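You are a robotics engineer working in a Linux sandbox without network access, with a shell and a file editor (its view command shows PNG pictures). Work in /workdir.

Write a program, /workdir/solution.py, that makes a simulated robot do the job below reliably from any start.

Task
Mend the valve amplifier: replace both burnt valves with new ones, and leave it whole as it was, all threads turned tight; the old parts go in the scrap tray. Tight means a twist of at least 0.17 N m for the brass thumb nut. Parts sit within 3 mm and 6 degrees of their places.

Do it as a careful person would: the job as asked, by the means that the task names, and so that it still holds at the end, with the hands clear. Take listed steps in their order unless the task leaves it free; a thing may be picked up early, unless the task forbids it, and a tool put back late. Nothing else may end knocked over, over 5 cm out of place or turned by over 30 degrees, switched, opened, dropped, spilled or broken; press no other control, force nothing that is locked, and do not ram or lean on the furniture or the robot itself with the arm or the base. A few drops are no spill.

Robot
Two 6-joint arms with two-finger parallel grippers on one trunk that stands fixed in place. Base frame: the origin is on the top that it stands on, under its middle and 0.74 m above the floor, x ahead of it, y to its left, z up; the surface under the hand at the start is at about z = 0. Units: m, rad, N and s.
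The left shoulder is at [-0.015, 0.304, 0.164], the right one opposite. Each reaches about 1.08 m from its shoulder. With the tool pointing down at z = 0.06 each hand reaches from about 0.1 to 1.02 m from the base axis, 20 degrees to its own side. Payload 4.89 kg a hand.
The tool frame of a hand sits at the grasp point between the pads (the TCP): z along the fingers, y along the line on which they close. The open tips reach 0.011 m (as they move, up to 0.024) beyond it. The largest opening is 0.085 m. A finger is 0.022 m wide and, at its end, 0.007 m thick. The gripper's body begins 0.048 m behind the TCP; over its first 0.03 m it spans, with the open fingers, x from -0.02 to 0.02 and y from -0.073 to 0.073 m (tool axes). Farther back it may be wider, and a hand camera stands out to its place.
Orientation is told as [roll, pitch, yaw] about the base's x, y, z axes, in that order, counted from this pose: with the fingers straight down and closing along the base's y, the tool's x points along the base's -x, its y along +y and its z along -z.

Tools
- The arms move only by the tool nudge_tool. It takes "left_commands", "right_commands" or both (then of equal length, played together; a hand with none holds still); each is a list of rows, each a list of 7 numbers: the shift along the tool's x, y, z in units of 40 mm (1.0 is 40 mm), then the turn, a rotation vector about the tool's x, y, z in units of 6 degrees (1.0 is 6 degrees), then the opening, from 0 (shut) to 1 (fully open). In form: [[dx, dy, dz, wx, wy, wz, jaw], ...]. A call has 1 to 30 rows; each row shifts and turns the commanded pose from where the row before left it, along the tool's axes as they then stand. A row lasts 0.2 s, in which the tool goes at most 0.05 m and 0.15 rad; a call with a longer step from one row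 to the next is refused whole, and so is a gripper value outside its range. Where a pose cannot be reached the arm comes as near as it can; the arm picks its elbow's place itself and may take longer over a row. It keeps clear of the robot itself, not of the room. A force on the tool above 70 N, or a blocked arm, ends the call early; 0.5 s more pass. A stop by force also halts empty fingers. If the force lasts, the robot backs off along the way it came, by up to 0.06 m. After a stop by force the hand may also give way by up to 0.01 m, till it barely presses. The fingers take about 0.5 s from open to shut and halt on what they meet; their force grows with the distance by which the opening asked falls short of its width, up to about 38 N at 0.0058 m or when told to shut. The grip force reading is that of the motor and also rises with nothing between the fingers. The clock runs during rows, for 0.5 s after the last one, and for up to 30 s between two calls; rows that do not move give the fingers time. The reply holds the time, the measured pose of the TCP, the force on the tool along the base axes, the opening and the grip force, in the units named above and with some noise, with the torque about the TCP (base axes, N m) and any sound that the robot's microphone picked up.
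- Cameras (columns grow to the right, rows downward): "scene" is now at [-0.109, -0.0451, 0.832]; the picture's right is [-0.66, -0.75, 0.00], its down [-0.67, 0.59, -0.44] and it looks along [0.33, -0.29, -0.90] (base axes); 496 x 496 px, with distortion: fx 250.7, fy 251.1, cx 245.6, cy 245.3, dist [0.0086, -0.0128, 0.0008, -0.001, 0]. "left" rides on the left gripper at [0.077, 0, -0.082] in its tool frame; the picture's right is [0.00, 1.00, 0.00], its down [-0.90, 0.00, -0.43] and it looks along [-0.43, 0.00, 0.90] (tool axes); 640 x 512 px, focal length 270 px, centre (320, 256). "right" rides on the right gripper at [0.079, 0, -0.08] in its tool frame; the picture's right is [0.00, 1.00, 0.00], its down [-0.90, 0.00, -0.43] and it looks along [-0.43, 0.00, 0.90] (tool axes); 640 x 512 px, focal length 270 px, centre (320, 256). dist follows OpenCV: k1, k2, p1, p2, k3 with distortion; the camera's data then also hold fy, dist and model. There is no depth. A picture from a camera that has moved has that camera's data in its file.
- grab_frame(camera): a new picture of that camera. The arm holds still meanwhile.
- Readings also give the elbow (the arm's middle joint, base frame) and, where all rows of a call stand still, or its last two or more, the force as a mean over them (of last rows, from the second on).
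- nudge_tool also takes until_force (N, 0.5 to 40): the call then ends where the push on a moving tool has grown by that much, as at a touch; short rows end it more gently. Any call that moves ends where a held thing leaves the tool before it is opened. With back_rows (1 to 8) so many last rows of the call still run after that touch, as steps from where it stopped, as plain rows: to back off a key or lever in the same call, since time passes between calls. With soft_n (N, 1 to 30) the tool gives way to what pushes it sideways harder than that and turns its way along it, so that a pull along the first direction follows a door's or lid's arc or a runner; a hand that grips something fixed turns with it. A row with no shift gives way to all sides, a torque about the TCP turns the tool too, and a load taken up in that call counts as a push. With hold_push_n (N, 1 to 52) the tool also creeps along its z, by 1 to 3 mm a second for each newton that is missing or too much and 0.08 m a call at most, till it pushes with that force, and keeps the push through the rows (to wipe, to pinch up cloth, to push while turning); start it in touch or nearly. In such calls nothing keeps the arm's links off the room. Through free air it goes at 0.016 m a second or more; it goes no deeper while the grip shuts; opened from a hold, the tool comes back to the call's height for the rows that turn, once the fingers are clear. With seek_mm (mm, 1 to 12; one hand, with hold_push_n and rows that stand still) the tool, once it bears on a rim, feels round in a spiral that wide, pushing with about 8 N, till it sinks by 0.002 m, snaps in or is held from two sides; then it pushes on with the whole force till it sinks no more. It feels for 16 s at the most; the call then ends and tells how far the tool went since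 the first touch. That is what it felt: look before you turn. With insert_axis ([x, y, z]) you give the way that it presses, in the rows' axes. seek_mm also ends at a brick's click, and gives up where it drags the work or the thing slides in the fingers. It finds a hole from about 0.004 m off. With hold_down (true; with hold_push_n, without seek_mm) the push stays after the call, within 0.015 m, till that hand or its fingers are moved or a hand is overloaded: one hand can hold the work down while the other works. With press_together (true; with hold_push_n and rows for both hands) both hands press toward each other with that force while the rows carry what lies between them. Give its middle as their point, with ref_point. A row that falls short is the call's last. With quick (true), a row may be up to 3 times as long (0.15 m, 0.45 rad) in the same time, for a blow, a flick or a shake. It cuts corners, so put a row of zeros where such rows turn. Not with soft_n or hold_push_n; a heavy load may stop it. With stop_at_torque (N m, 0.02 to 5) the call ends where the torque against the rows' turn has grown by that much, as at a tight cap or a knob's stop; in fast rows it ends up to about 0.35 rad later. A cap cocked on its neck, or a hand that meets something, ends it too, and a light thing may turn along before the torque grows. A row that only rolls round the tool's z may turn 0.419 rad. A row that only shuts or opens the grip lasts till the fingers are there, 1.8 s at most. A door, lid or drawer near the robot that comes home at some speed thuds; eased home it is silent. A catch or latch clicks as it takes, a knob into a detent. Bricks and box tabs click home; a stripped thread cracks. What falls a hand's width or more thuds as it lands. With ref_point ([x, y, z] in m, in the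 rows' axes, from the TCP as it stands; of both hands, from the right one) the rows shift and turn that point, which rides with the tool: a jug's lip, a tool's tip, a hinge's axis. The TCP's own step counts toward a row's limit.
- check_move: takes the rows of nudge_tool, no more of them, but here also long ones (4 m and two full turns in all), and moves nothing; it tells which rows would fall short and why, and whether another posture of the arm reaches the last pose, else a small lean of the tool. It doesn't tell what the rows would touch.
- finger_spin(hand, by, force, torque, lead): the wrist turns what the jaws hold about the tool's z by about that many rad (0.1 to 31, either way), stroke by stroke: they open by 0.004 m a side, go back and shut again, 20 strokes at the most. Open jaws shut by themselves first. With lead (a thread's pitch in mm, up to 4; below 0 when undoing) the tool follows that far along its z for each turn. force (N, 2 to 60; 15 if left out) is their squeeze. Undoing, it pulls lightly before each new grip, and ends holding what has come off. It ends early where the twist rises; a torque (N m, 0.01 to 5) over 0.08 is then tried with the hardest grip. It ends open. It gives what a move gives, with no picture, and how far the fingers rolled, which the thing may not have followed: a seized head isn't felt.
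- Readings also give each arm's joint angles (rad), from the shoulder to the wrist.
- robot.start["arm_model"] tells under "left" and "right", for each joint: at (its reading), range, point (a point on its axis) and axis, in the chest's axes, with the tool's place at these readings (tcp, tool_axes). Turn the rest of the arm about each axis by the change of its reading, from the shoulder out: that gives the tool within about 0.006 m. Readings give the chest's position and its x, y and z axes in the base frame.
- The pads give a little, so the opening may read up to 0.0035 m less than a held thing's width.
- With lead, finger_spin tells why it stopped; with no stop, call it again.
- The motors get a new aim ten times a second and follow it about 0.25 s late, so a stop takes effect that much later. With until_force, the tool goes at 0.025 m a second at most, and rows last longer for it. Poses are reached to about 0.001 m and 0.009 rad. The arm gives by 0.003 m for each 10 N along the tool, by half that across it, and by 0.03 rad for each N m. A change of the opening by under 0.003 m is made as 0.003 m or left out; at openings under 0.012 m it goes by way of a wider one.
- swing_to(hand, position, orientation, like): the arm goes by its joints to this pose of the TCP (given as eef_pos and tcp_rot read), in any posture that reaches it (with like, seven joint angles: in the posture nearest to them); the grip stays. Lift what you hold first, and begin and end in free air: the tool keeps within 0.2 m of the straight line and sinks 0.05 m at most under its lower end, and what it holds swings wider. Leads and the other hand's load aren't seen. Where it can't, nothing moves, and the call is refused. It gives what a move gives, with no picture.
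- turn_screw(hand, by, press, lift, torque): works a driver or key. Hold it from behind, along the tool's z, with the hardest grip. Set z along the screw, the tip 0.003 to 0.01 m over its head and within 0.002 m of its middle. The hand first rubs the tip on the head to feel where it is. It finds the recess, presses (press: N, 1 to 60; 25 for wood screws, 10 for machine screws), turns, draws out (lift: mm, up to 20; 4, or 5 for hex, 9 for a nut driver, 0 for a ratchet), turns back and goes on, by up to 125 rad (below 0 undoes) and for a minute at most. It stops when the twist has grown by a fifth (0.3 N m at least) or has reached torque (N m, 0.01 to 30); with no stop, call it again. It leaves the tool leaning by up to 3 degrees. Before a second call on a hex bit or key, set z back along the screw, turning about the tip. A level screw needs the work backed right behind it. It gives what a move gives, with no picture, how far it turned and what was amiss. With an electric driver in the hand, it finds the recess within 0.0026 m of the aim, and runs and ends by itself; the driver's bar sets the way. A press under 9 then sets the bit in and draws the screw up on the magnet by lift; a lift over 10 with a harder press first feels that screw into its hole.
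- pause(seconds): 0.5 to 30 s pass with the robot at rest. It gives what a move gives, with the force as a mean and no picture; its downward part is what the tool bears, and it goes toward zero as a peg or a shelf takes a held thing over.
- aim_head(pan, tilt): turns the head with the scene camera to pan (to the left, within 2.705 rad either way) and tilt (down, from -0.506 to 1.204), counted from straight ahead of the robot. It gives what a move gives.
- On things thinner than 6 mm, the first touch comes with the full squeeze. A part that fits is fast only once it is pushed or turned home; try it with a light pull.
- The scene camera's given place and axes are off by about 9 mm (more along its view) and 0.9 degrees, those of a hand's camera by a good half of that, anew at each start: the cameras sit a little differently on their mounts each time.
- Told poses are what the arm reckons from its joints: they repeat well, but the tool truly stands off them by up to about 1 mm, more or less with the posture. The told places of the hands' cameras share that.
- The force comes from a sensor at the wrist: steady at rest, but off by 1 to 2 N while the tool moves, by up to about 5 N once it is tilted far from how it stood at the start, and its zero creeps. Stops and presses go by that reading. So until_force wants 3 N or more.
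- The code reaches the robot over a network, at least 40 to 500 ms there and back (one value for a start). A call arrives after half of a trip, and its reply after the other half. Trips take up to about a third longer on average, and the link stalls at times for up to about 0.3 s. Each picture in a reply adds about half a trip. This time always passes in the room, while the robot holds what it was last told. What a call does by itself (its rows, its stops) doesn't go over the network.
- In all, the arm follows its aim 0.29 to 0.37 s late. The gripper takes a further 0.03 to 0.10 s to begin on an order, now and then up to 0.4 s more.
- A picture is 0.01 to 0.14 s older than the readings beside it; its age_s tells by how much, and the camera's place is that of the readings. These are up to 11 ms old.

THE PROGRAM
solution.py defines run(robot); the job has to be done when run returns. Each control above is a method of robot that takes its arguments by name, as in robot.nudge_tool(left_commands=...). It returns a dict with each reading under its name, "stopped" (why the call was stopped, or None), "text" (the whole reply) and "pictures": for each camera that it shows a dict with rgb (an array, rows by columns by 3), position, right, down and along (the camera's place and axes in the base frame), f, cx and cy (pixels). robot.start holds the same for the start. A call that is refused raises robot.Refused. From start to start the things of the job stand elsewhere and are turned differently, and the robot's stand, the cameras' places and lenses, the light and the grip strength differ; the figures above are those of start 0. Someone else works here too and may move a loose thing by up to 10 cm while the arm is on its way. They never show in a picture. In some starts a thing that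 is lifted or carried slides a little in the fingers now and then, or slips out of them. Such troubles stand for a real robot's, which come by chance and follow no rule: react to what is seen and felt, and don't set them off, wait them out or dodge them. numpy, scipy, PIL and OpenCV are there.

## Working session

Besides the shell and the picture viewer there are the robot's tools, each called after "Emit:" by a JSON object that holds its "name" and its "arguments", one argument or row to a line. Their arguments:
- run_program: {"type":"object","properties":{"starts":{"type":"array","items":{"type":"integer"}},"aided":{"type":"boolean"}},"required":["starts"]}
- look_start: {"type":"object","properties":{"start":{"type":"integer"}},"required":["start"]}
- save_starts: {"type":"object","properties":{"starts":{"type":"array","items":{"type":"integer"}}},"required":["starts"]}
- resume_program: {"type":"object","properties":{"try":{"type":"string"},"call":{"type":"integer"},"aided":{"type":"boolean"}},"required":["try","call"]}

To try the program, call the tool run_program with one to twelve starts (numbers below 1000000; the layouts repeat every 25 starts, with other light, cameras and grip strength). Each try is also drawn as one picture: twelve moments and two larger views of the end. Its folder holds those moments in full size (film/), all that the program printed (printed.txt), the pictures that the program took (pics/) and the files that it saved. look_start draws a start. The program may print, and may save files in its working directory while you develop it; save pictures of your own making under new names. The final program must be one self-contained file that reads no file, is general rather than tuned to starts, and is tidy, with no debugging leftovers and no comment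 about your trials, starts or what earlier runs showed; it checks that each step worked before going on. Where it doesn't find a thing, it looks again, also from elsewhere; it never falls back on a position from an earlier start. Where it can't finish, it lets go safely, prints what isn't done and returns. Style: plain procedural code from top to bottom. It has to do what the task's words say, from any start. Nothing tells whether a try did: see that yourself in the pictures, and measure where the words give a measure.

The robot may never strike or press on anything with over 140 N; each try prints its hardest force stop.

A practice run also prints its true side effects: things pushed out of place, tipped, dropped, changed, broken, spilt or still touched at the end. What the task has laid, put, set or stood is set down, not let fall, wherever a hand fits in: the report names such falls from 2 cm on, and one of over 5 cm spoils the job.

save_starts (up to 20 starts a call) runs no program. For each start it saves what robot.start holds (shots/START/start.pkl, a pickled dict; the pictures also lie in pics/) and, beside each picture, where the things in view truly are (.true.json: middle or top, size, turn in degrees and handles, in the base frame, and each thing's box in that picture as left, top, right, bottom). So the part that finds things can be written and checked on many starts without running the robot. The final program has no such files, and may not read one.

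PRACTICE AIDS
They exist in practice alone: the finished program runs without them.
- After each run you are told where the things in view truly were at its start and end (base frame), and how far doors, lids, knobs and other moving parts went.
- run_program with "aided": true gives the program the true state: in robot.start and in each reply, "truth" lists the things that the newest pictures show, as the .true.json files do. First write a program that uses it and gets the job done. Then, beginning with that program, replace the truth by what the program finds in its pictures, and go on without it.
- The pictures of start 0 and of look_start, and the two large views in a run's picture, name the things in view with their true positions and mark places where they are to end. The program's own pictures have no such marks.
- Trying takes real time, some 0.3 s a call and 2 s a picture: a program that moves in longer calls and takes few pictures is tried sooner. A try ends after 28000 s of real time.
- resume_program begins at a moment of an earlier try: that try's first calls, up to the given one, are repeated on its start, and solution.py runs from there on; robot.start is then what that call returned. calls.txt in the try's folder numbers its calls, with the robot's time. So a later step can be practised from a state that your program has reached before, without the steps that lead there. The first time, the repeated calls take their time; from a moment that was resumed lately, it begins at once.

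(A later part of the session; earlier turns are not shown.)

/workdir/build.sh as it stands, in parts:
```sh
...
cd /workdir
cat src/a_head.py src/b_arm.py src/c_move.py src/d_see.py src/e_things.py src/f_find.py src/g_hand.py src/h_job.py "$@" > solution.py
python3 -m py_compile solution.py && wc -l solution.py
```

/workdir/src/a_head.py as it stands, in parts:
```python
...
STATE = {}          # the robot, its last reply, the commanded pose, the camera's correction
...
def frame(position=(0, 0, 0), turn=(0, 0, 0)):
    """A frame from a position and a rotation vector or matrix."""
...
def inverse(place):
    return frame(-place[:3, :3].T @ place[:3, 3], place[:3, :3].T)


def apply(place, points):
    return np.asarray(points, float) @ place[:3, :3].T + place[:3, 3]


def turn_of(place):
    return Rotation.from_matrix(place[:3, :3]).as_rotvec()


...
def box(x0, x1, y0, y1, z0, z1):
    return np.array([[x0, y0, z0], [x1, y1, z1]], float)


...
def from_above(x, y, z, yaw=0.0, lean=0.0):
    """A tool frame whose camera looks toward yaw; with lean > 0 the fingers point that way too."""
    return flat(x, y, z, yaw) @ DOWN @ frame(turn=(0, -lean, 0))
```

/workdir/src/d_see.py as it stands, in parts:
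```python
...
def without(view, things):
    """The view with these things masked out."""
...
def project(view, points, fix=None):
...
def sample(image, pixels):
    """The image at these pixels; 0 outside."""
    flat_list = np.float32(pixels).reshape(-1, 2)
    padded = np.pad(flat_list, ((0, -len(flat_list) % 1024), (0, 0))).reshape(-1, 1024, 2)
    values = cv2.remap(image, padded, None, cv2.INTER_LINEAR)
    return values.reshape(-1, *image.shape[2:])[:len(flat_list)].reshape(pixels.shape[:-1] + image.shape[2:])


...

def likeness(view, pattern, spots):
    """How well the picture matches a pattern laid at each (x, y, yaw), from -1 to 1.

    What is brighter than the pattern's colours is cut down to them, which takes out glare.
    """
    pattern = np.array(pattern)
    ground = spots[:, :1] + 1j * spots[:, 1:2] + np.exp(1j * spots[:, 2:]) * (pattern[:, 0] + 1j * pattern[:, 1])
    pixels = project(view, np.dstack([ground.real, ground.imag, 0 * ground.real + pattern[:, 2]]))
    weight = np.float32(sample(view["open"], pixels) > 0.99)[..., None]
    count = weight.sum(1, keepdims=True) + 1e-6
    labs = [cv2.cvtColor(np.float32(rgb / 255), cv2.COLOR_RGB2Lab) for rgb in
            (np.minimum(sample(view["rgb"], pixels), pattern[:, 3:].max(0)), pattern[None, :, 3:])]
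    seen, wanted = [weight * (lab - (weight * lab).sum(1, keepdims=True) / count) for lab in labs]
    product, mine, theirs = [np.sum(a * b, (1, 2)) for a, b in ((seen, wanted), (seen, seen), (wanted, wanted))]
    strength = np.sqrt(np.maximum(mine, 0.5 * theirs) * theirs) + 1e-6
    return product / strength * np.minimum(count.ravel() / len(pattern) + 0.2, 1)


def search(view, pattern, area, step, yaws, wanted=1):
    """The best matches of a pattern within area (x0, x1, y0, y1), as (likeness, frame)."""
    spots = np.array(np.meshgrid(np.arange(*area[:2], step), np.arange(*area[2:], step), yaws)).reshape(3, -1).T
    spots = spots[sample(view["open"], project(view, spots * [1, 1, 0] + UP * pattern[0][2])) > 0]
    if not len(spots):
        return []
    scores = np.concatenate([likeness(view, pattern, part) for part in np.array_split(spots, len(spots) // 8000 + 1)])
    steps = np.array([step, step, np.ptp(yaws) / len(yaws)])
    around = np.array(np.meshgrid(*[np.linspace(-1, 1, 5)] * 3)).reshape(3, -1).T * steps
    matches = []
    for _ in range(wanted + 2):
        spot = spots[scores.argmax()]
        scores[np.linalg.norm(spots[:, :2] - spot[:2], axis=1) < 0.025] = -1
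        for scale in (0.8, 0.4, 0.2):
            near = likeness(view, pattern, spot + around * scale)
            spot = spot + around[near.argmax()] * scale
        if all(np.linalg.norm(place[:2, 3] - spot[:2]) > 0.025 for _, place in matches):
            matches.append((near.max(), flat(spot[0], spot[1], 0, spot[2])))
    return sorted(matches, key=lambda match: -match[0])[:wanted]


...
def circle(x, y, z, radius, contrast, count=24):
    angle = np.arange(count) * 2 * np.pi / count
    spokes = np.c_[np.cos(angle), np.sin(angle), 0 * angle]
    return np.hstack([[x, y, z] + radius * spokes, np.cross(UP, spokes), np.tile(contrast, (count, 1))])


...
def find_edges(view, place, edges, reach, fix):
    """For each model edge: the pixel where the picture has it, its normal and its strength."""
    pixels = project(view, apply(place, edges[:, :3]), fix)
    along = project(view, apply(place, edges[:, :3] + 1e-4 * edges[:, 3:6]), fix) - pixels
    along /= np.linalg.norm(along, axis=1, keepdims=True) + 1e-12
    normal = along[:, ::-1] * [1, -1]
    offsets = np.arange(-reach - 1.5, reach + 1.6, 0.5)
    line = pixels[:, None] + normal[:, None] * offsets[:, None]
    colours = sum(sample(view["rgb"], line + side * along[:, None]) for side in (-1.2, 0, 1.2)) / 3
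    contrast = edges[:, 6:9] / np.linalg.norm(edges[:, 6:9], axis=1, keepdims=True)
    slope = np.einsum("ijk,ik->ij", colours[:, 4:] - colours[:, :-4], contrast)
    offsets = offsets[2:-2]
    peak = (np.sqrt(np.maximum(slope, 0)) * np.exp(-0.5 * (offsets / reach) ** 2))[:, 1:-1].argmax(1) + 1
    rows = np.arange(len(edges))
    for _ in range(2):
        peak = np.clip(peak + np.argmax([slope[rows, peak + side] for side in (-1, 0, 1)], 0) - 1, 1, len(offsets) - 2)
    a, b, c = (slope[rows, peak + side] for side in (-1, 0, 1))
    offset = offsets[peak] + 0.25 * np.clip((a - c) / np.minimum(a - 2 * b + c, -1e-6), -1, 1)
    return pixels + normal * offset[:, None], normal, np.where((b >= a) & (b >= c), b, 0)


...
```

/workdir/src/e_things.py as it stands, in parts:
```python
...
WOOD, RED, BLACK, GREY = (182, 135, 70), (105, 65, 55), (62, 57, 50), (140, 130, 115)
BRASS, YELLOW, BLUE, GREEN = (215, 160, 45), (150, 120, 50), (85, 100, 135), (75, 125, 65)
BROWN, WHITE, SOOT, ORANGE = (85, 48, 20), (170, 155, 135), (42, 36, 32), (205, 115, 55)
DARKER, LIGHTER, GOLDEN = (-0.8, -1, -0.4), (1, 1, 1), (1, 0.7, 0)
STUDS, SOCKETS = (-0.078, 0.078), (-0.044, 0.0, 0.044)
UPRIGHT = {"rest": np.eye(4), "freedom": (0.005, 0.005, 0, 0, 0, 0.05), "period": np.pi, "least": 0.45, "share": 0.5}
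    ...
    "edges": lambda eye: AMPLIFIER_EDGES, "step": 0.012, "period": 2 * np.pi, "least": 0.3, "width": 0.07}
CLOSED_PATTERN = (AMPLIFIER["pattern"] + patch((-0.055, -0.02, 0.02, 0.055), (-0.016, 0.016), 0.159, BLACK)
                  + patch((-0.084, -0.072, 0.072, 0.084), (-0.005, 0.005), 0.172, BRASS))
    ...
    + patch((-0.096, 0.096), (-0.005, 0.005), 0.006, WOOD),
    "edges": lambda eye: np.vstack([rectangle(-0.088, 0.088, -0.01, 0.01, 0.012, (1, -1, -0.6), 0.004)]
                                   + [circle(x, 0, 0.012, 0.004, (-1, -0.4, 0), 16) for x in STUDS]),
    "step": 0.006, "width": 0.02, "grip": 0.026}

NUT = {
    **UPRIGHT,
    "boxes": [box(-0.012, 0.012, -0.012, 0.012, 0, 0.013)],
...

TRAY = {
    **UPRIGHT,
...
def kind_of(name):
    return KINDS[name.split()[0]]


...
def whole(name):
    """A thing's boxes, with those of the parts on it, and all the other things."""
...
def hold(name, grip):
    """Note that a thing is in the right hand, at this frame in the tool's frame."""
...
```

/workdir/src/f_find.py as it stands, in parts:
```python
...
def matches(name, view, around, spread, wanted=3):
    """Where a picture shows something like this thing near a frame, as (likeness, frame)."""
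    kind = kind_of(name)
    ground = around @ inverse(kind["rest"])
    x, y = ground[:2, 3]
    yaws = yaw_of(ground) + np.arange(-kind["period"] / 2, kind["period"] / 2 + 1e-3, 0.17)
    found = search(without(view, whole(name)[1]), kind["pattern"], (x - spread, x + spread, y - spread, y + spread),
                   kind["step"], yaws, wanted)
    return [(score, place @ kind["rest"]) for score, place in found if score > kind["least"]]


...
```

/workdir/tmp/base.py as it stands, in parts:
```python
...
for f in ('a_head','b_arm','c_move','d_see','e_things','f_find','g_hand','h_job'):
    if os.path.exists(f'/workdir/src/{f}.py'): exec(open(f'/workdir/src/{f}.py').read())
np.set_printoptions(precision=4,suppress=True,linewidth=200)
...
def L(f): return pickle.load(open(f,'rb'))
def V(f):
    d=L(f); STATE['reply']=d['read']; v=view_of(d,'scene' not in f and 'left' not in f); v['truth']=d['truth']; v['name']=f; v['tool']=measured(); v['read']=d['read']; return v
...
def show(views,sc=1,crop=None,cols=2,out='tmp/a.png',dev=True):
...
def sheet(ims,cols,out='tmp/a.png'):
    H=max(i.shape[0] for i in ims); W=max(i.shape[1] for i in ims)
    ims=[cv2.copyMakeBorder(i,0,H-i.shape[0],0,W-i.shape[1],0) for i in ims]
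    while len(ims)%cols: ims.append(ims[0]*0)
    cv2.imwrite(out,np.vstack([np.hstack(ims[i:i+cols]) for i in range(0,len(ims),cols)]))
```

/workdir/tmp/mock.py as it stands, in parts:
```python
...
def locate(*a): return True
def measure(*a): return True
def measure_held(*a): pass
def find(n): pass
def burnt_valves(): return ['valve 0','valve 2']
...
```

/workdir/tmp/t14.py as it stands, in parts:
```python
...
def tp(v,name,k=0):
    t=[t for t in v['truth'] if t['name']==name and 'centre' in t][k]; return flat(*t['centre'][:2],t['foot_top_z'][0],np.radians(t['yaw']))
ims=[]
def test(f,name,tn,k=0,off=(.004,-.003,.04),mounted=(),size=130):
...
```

View /workdir/tmp/a.png

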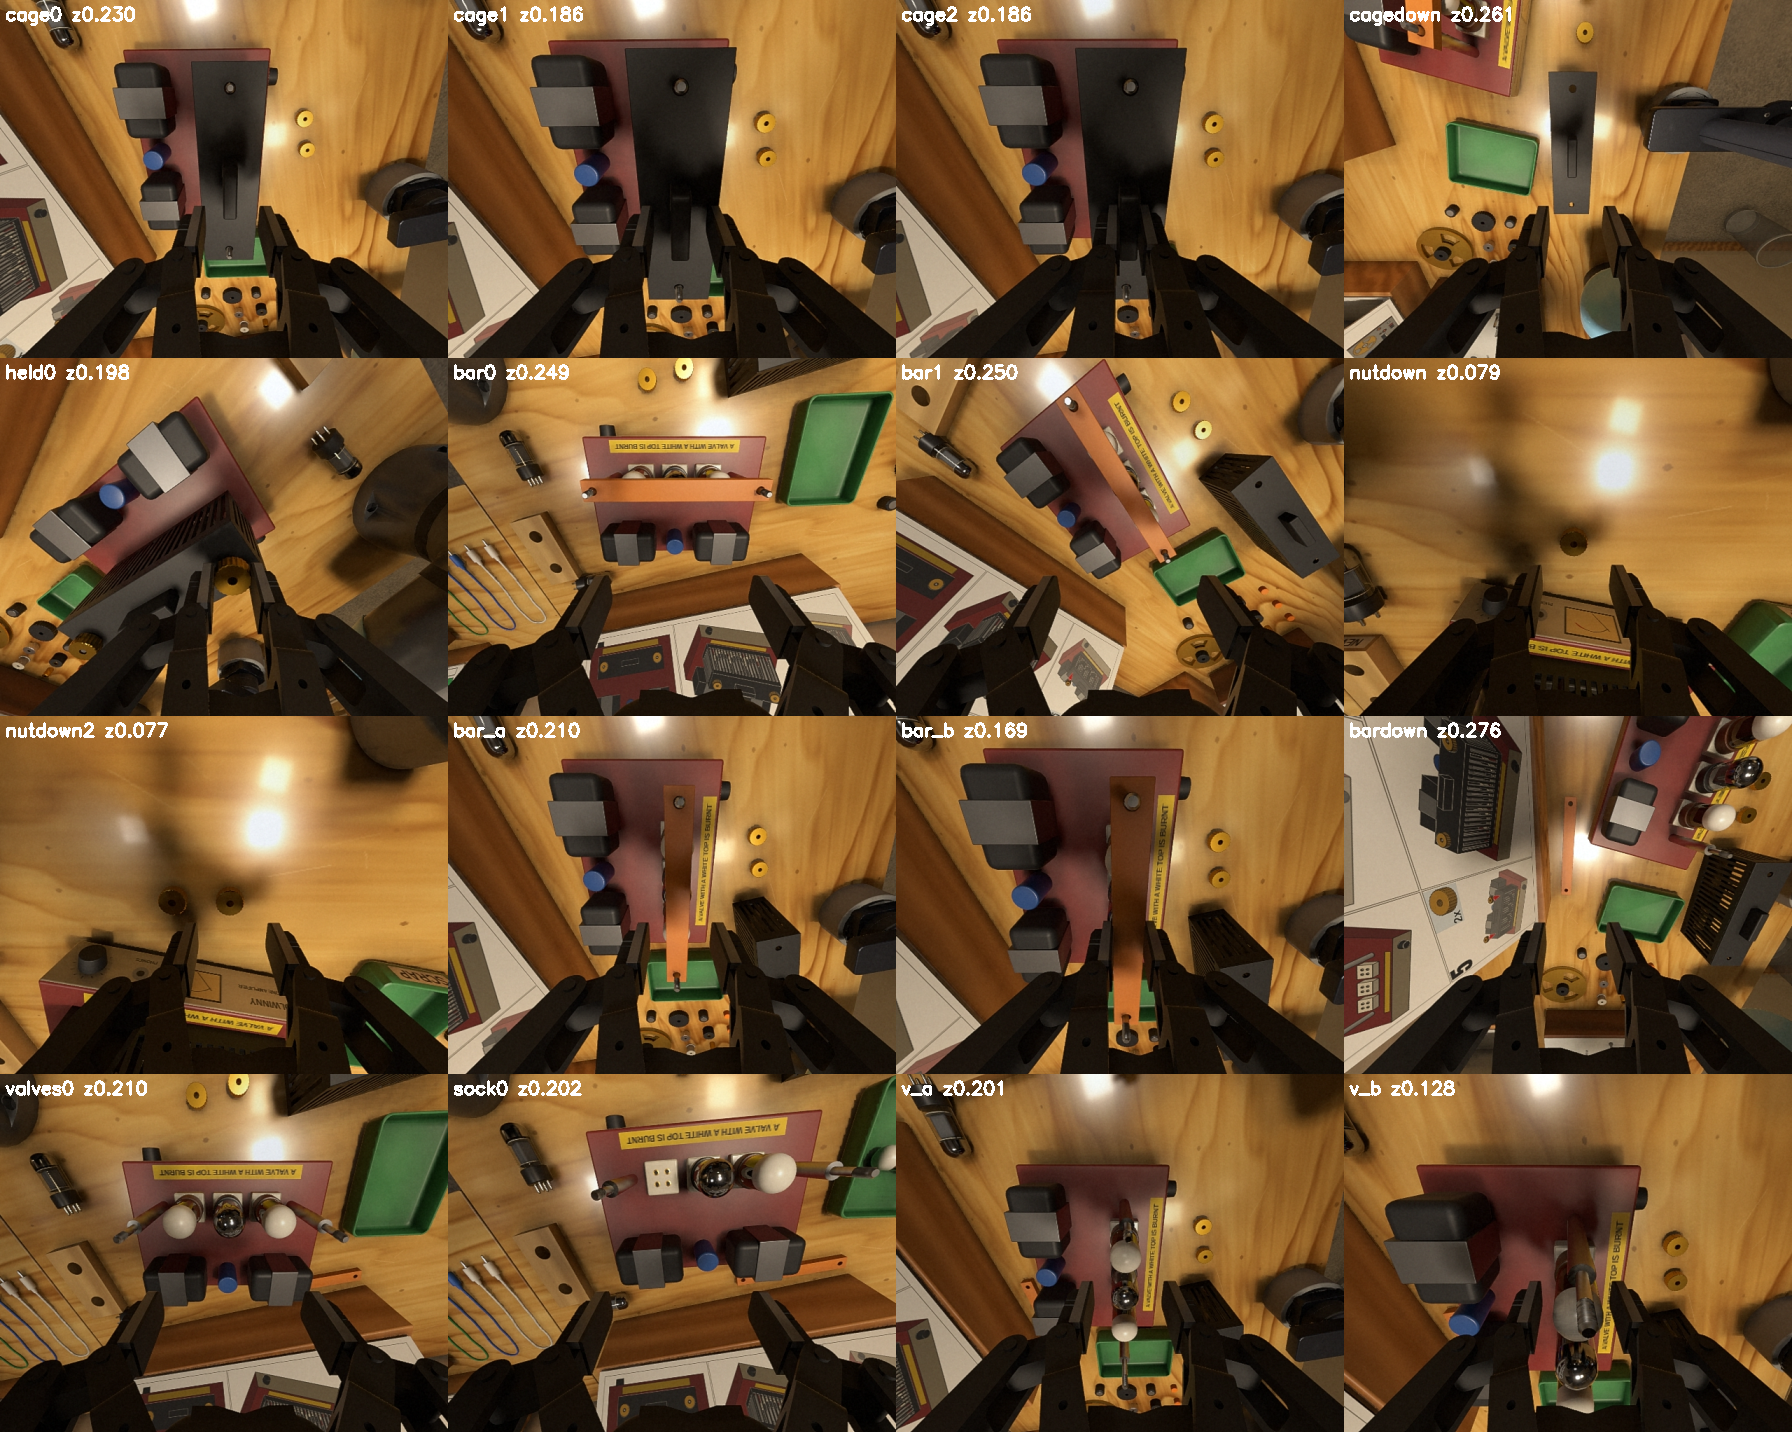

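```bash
cd /workdir && cat > tmp/t15.py <<'E'
exec(open('tmp/base.py').read())
amp,STATE['fix']=L('tmp/cal_17.pkl'); ims=[]
for f,k in (('007_start17/nutdown',0),('007_start17/nutdown2',0),('007_start17/nutdown2',1),('008_start17/v_b',1),('007_start17/bar0',1),('007_start17/held0',-1),('007_start17/held1',-1),('007_start17/bar1',0)):
    v=V(f'runs/{f}.pkl'); t=[t for t in v['truth'] if 'nut' in t['name']]
    p=t[k]['centre'] if k>=0 else apply(v['tool'],(0,0,.02)); c=project(v,np.array(p)).astype(int); s=36; c=np.clip(c,s,None)
    ims.append(cv2.resize(np.uint8(v['rgb'][c[1]-s:c[1]+s,c[0]-s:c[0]+s,::-1]),None,fx=4,fy=4,interpolation=cv2.INTER_CUBIC))
    p=np.array(p); p[2]=.013
    if k>=0: print(f,[np.median(sample(v['rgb'],project(v,circle(*p,r,LIGHTER)[:,:3])),0) for r in (.001,.008,.024)])
sheet(ims,4)
E
python3 tmp/t15.py
```

```text
Traceback (most recent call last):
  File "/workdir/tmp/t15.py", line 6, in <module>
    ims.append(cv2.resize(np.uint8(v['rgb'][c[1]-s:c[1]+s,c[0]-s:c[0]+s,::-1]),None,fx=4,fy=4,interpolation=cv2.INTER_CUBIC))
               ~~~~~~~~~~^^^^^^^^^^^^^^^^^^^^^^^^^^^^^^^^^^^^^^^^^^^^^^^^^^^^^^^^^^^^^^^^^^^^^^^^^^^^^^^^^^^^^^^^^^^^^^^^^^^
cv2.error: OpenCV(4.12.0) /io/opencv/modules/imgproc/src/resize.cpp:4208: error: (-215:Assertion failed) !ssize.empty() in function 'resize'
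```

View /workdir/tmp/a.png

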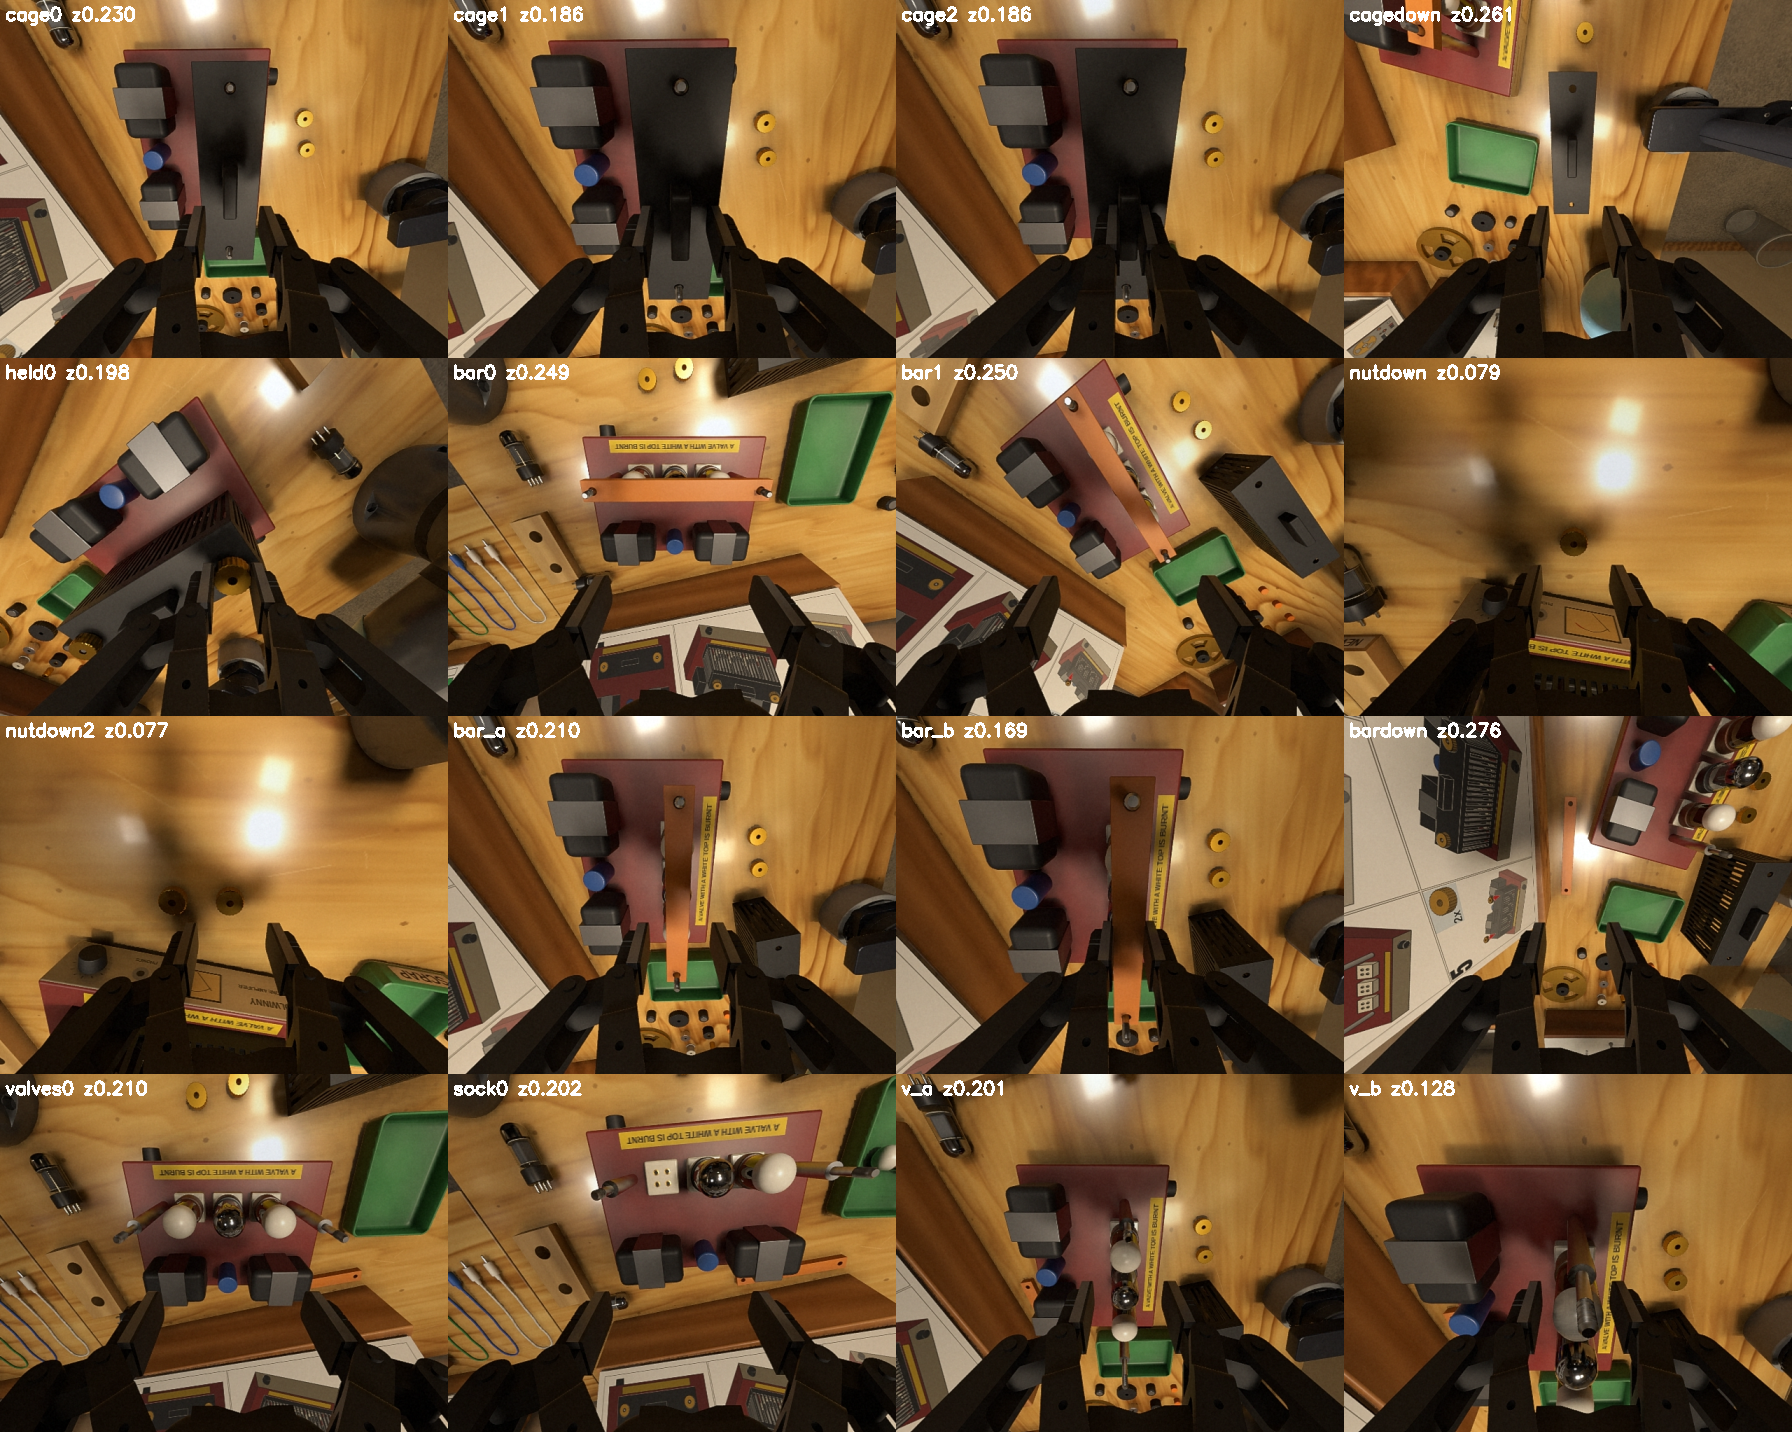

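```bash
cd /workdir && rm tmp/a.png && sed -i "s/if 'nut' in t\['name'\]\]/if 'brass' in t['name'] and t['centre'][2]<.02]/" tmp/t15.py && sed -i "s/if t\['name'\]==name and 'centre' in t\]/if t['name']==name and 'centre' in t and t['centre'][2]<.1]/" tmp/t14.py && python3 tmp/t15.py
```

```text
007_start17/nutdown [array([18.6934,  5.2734,  0.272 ], dtype=float32), array([49.4639, 29.9688,  4.3262], dtype=float32), array([128.7373,  88.2769,  40.5737], dtype=float32)]
007_start17/nutdown2 [array([28.2705,  9.71  ,  0.4985], dtype=float32), array([57.668 , 35.0352,  3.7539], dtype=float32), array([127.249 ,  86.5791,  39.2324], dtype=float32)]
007_start17/nutdown2 [array([12.3564,  3.0801,  1.0015], dtype=float32), array([34.8672, 16.7573,  0.582 ], dtype=float32), array([87.167 , 57.6719, 25.2334], dtype=float32)]
008_start17/v_b [array([23.2339,  3.9082,  0.    ], dtype=float32), array([147.5908, 100.7109,  22.1973], dtype=float32), array([164.75  , 115.3623,  56.209 ], dtype=float32)]
007_start17/bar0 [array([81.5083, 51.0059, 12.9658], dtype=float32), array([219.0259, 156.6719,  38.8008], dtype=float32), array([209.1904, 153.3887,  79.9346], dtype=float32)]
007_start17/bar1 [array([65.0542, 29.8477,  0.    ], dtype=float32), array([231.0391, 229.1377, 147.2754], dtype=float32), array([194.3447, 146.1787,  85.2139], dtype=float32)]
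```

View /workdir/tmp/a.png

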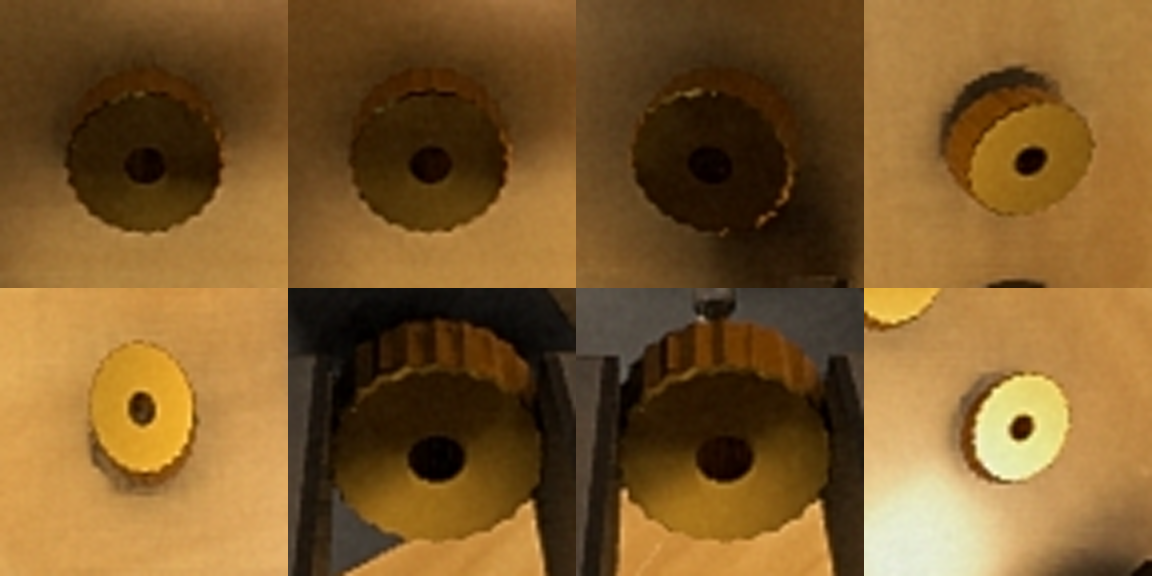

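```bash
cd /workdir && cat > tmp/ed.py <<'E'
def sub(f,a,b,n=1):
    f='/workdir/src/'+f+'.py'; s=open(f).read(); assert a in s,(f,a); open(f,'w').write(s.replace(a,b) if n==0 else s.replace(a,b,n))
def cut(f,a,z,b):
    """replace from the start of a up to (not including) z"""
    f='/workdir/src/'+f+'.py'; s=open(f).read(); i=s.index(a); j=s.index(z,i+1) if z else len(s); open(f,'w').write(s[:i]+b+s[j:])
E
python3 - <<'E'
exec(open('/workdir/tmp/ed.py').read())
sub('d_see','''    contrast = edges[:, 6:9] / np.linalg.norm(edges[:, 6:9], axis=1, keepdims=True)
    slope = np.einsum("ijk,ik->ij", colours[:, 4:] - colours[:, :-4], contrast)
''','''    steps, size = colours[:, 4:] - colours[:, :-4], np.linalg.norm(edges[:, 6:9], axis=1, keepdims=True)
    slope = np.where(size > 0, np.einsum("ijk,ik->ij", steps, edges[:, 6:9]) / (size + 1e-9), np.linalg.norm(steps, axis=2))
''')
sub('e_things','DARKER, LIGHTER, GOLDEN = (-0.8, -1, -0.4), (1, 1, 1), (1, 0.7, 0)','DARKER, LIGHTER, GOLDEN, EITHER = (-0.8, -1, -0.4), (1, 1, 1), (1, 0.7, 0), (0, 0, 0)')
cut('e_things','NUT = {','TRAY = {','''def nut_pattern(top, hole, around):
    return [(*row[:3], *colour) for z, radius, colour, count in ((0.013, 0.009, top, 12), (0.013, 0.001, hole, 4), (0.008, 0.019, around, 12))
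            for row in circle(0, 0, z, radius, EITHER, count)]


NUT = {
    **UPRIGHT,
    "boxes": [box(-0.012, 0.012, -0.012, 0.012, 0, 0.013)],
    "patterns": [nut_pattern(BRASS, BROWN, WOOD), nut_pattern((55, 35, 5), (20, 6, 0), (110, 75, 35))],
    "edges": lambda eye: np.vstack([circle(0, 0, 0.013, 0.0121, EITHER, 28), circle(0, 0, 0.013, 0.003, DARKER, 16)]),
    "freedom": (0.005, 0.005, 0, 0, 0, 0), "step": 0.003, "period": 0, "share": 0.65, "width": 0.025, "grip": 0.027}

''')
sub('e_things','''"step": 0.006, "width": 0.02, "grip": 0.026}

''','''"step": 0.006, "width": 0.02, "grip": 0.026}


''')
s=open('/workdir/src/e_things.py').read()
import re
s=re.sub(r'"pattern": (.*?),\n    "(edges|rest)"',lambda m:'"patterns": ['+m.group(1)+'],\n    "'+m.group(2)+'"',s,flags=re.S)
s=s.replace('AMPLIFIER["pattern"]','AMPLIFIER["patterns"][0]')
open('/workdir/src/e_things.py','w').write(s)
cut('f_find','    found = search(without(view, whole(name)[1])','\n\ndef measure','''    view, area = without(view, whole(name)[1]), (x - spread, x + spread, y - spread, y + spread)
    found = [match for pattern in kind["patterns"] for match in search(view, pattern, area, kind["step"], yaws, wanted)]
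    return [(score, place @ kind["rest"]) for score, place in sorted(found, key=lambda match: -match[0]) if score > kind["least"]]
''')
E
python3 tmp/t14.py
```

```text
    [(np.float32(0.92), array([-0.002 ,  0.0003]))]
007_start17/nutdown nut 0 True [ 0.6 -0.2  0. ] 2.29 share 1.0 44
    [(np.float32(0.92), array([-0.0024, -0.001 ]))]
007_start17/nutdown2 nut 0 True [0.8 1.1 0. ] 2.29 share 0.98 44
    [(np.float32(0.87), array([0.001 , 0.0003]))]
007_start17/nutdown2 nut 0 True [0.4 0.1 0. ] 2.29 share 0.93 44
    [(np.float32(0.88), array([ 0.0007, -0.0003])), (np.float32(0.71), array([ 0.0079, -0.0183]))]
008_start17/v_b nut 0 True [-0.2 -0.6  0. ] 2.29 share 1.0 44
    [(np.float32(0.96), array([0.0001, 0.0006]))]
007_start17/bar0 nut 0 True [ 0.4 -0.5  0. ] 2.29 share 1.0 44
    [(np.float32(0.95), array([-0.0022, -0.0072]))]
007_start17/cagedown cage True [1.6 0.1 0. ] -0.39 share 1.0 120
    []
008_start17/bardown bar False [ 4. -3.  0.] 2.29 share 1.0 120
007_start17/cage0 amplifier True [ 0.7 -0.6  0. ] 0.2 share 0.99 121
008_start17/bar_a amplifier True [ 0.5 -0.6  0. ] 0.17 share 0.99 173
008_start17/v_a amplifier True [ 0.5 -0.5  0. ] 0.1 share 0.96 144
008_start17/sock0 amplifier True [16.1 -6.3  0. ] 4.56 share 0.97 180
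008_start17/v_b amplifier True [ 0.7 -0.4  0. ] 0.22 share 0.87 102
```

View /workdir/tmp/a.png

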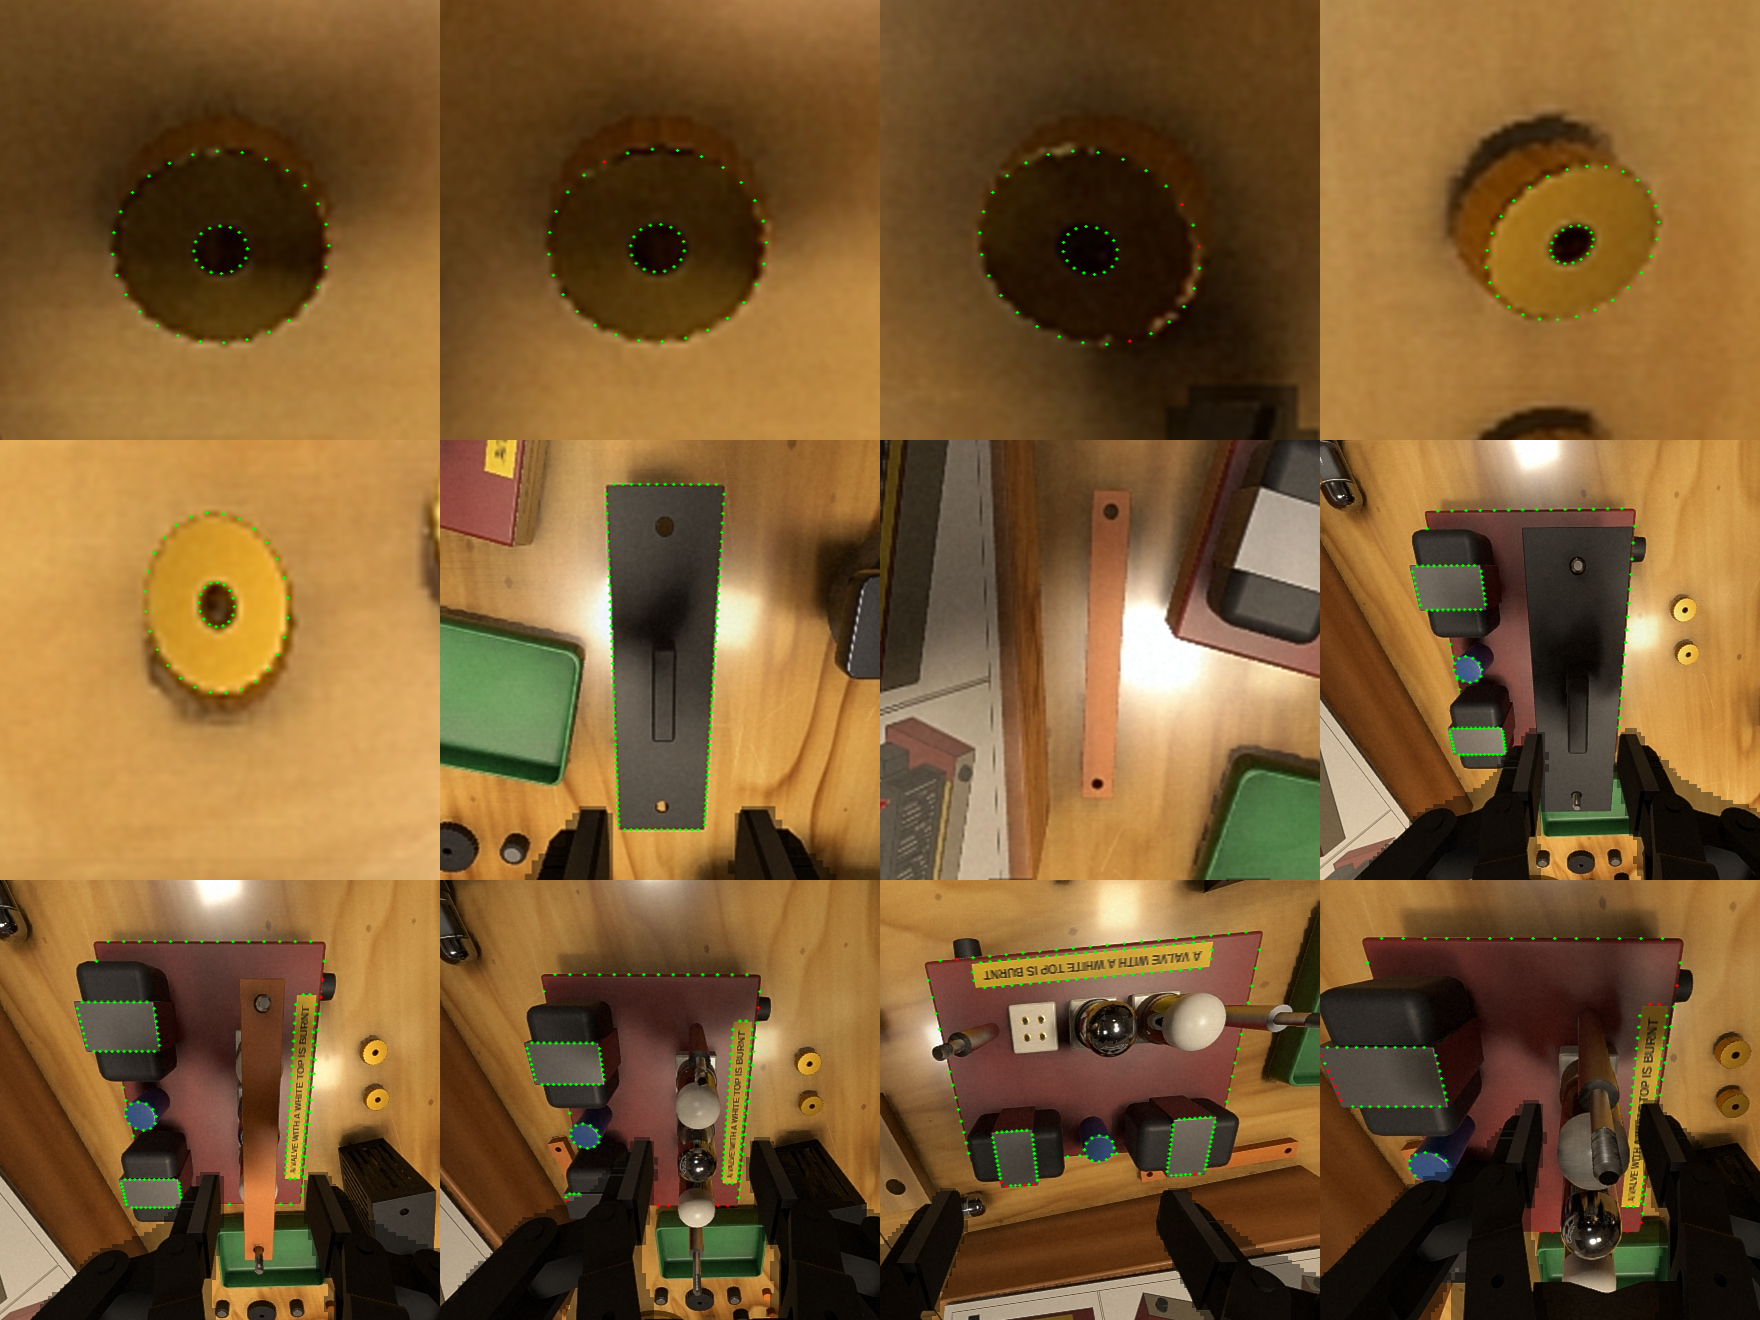

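```bash
cd /workdir && python3 - <<'E'
exec(open('/workdir/tmp/ed.py').read())
cut('d_see','def likeness','def search','''def shades(rgb, colours):
    """Lab values for matching with these colours, without glare; where they are equally red, without shadow too."""
    if np.ptp(colours[:, 0]) == 0:
        rgb = np.minimum(rgb * colours[0, 0] / np.maximum(rgb[..., :1], 30), 255)
    return cv2.cvtColor(np.float32(np.minimum(rgb, colours.max(0)) / 255), cv2.COLOR_RGB2Lab)


def likeness(view, pattern, spots):
    """How well the picture matches a pattern laid at each (x, y, yaw), from -1 to 1."""
    pattern = np.array(pattern)
    ground = spots[:, :1] + 1j * spots[:, 1:2] + np.exp(1j * spots[:, 2:]) * (pattern[:, 0] + 1j * pattern[:, 1])
    pixels = project(view, np.dstack([ground.real, ground.imag, 0 * ground.real + pattern[:, 2]]))
    weight = np.float32(sample(view["open"], pixels) > 0.99)[..., None]
    count = weight.sum(1, keepdims=True) + 1e-6
    labs = [shades(rgb, pattern[:, 3:]) for rgb in (sample(view["rgb"], pixels), pattern[None, :, 3:])]
    seen, wanted = [weight * (lab - (weight * lab).sum(1, keepdims=True) / count) for lab in labs]
    shared, mine, theirs = [np.sum(a * b, (1, 2)) for a, b in ((seen, wanted), (seen, seen), (wanted, wanted))]
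    strength = np.sqrt(np.maximum(mine, 0.5 * theirs) * theirs) + 1e-6
    return shared / strength * np.minimum(count.ravel() / len(pattern) + 0.2, 1)


''')
sub('e_things','(205, 115, 55)','(182, 108, 58)')
sub('e_things','0.012, (1, -1, -0.6), 0.004)','0.012, EITHER, 0.004)')
E
cat > tmp/t16.py <<'E'
__name__='x'; exec(open('tmp/t14.py').read())
test('008_start17/bardown','bar','valve retainer bar',size=100)
vs=('valve 0','valve 1','valve 2')
for f,name,tn in (('007_start17/held0','nut 0','brass thumb nut'),('007_start17/cage2','cage','valve cage'),('007_start17/cage4','cage','valve cage'),('008_start17/bar_b','bar','valve retainer bar'),('008_start17/bar_c','bar','valve retainer bar'),('008_start17/v_c','valve 0','burnt valve'),('008_start17/v_d','valve 0','burnt valve')):
    v=V(f'runs/{f}.pkl'); g=inverse(from_above(0,0,kind_of(name)['grip'])); hold(name,frame((.002,0,.001))@g); measure_held(v); d=STATE['held']['grip']@inverse(g); _,m,t=STATE['dev']
    tt=min([t for t in v['truth'] if t['name']==tn],key=lambda t:np.linalg.norm(t['centre']-v['tool'][:3,3])); p=v['tool']@STATE['held']['grip']
    print(f,v['read']['right_finger_gap'],(d[:3,3]*1e3).round(1),np.degrees(turn_of(d)).round(1),'share',round(np.mean((abs(m)<1.3)&(t>.1)),2),len(m),'err',((p[:3,3]-[*tt['centre'][:2],tt['foot_top_z'][0]])*1e3).round(1),tt['tilt'])
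    ims.append(show([v],440/480,(80,0,560,480),out=None)[0]); STATE['held']=None
sheet(ims,4)
E
python3 tmp/t16.py
```

```text
    [(np.float32(0.89), array([ 0.0002, -0.0016]))]
008_start17/bardown bar True [ 1.6 -0.1  0. ] 0.37 share 0.98 130
007_start17/held0 0.0248 [-0.1  0.1  1.3] [-0.   1.3  0. ] share 1.0 33 err [ 0.   0.1 -0.1] 0
007_start17/cage2 0.0118 [0.8 0.4 0.3] [ 0.  -0.2 -0. ] share 0.99 71 err [-0.4 -0.8 -0.1] 0
007_start17/cage4 0.0118 [0.8 0.3 0.2] [ 0.  -0.2 -0. ] share 0.87 71 err [ 0.6 -0.4 -0. ] 0
008_start17/bar_b 0.02 [0.7 0.  0.5] [-0.   0.3  0.1] share 0.94 95 err [ 0.  -0.9  1. ] 1
008_start17/bar_c 0.02 [ 0.6 -0.2 -0.1] [-0.   0.5  0.1] share 0.93 94 err [ 0.7 -1.1  0.7] 1
008_start17/v_c 0.0285 [-0.1  0.3  1.3] [ 0.   0.2 -0. ] share 0.64 14 err [-0.6 -0.3 -0.9] 0
008_start17/v_d 0.0285 [2. 0. 1.] [0. 0. 0.] share 0.14 14 err [ 0.1 -2.4 -1.4] 0
```

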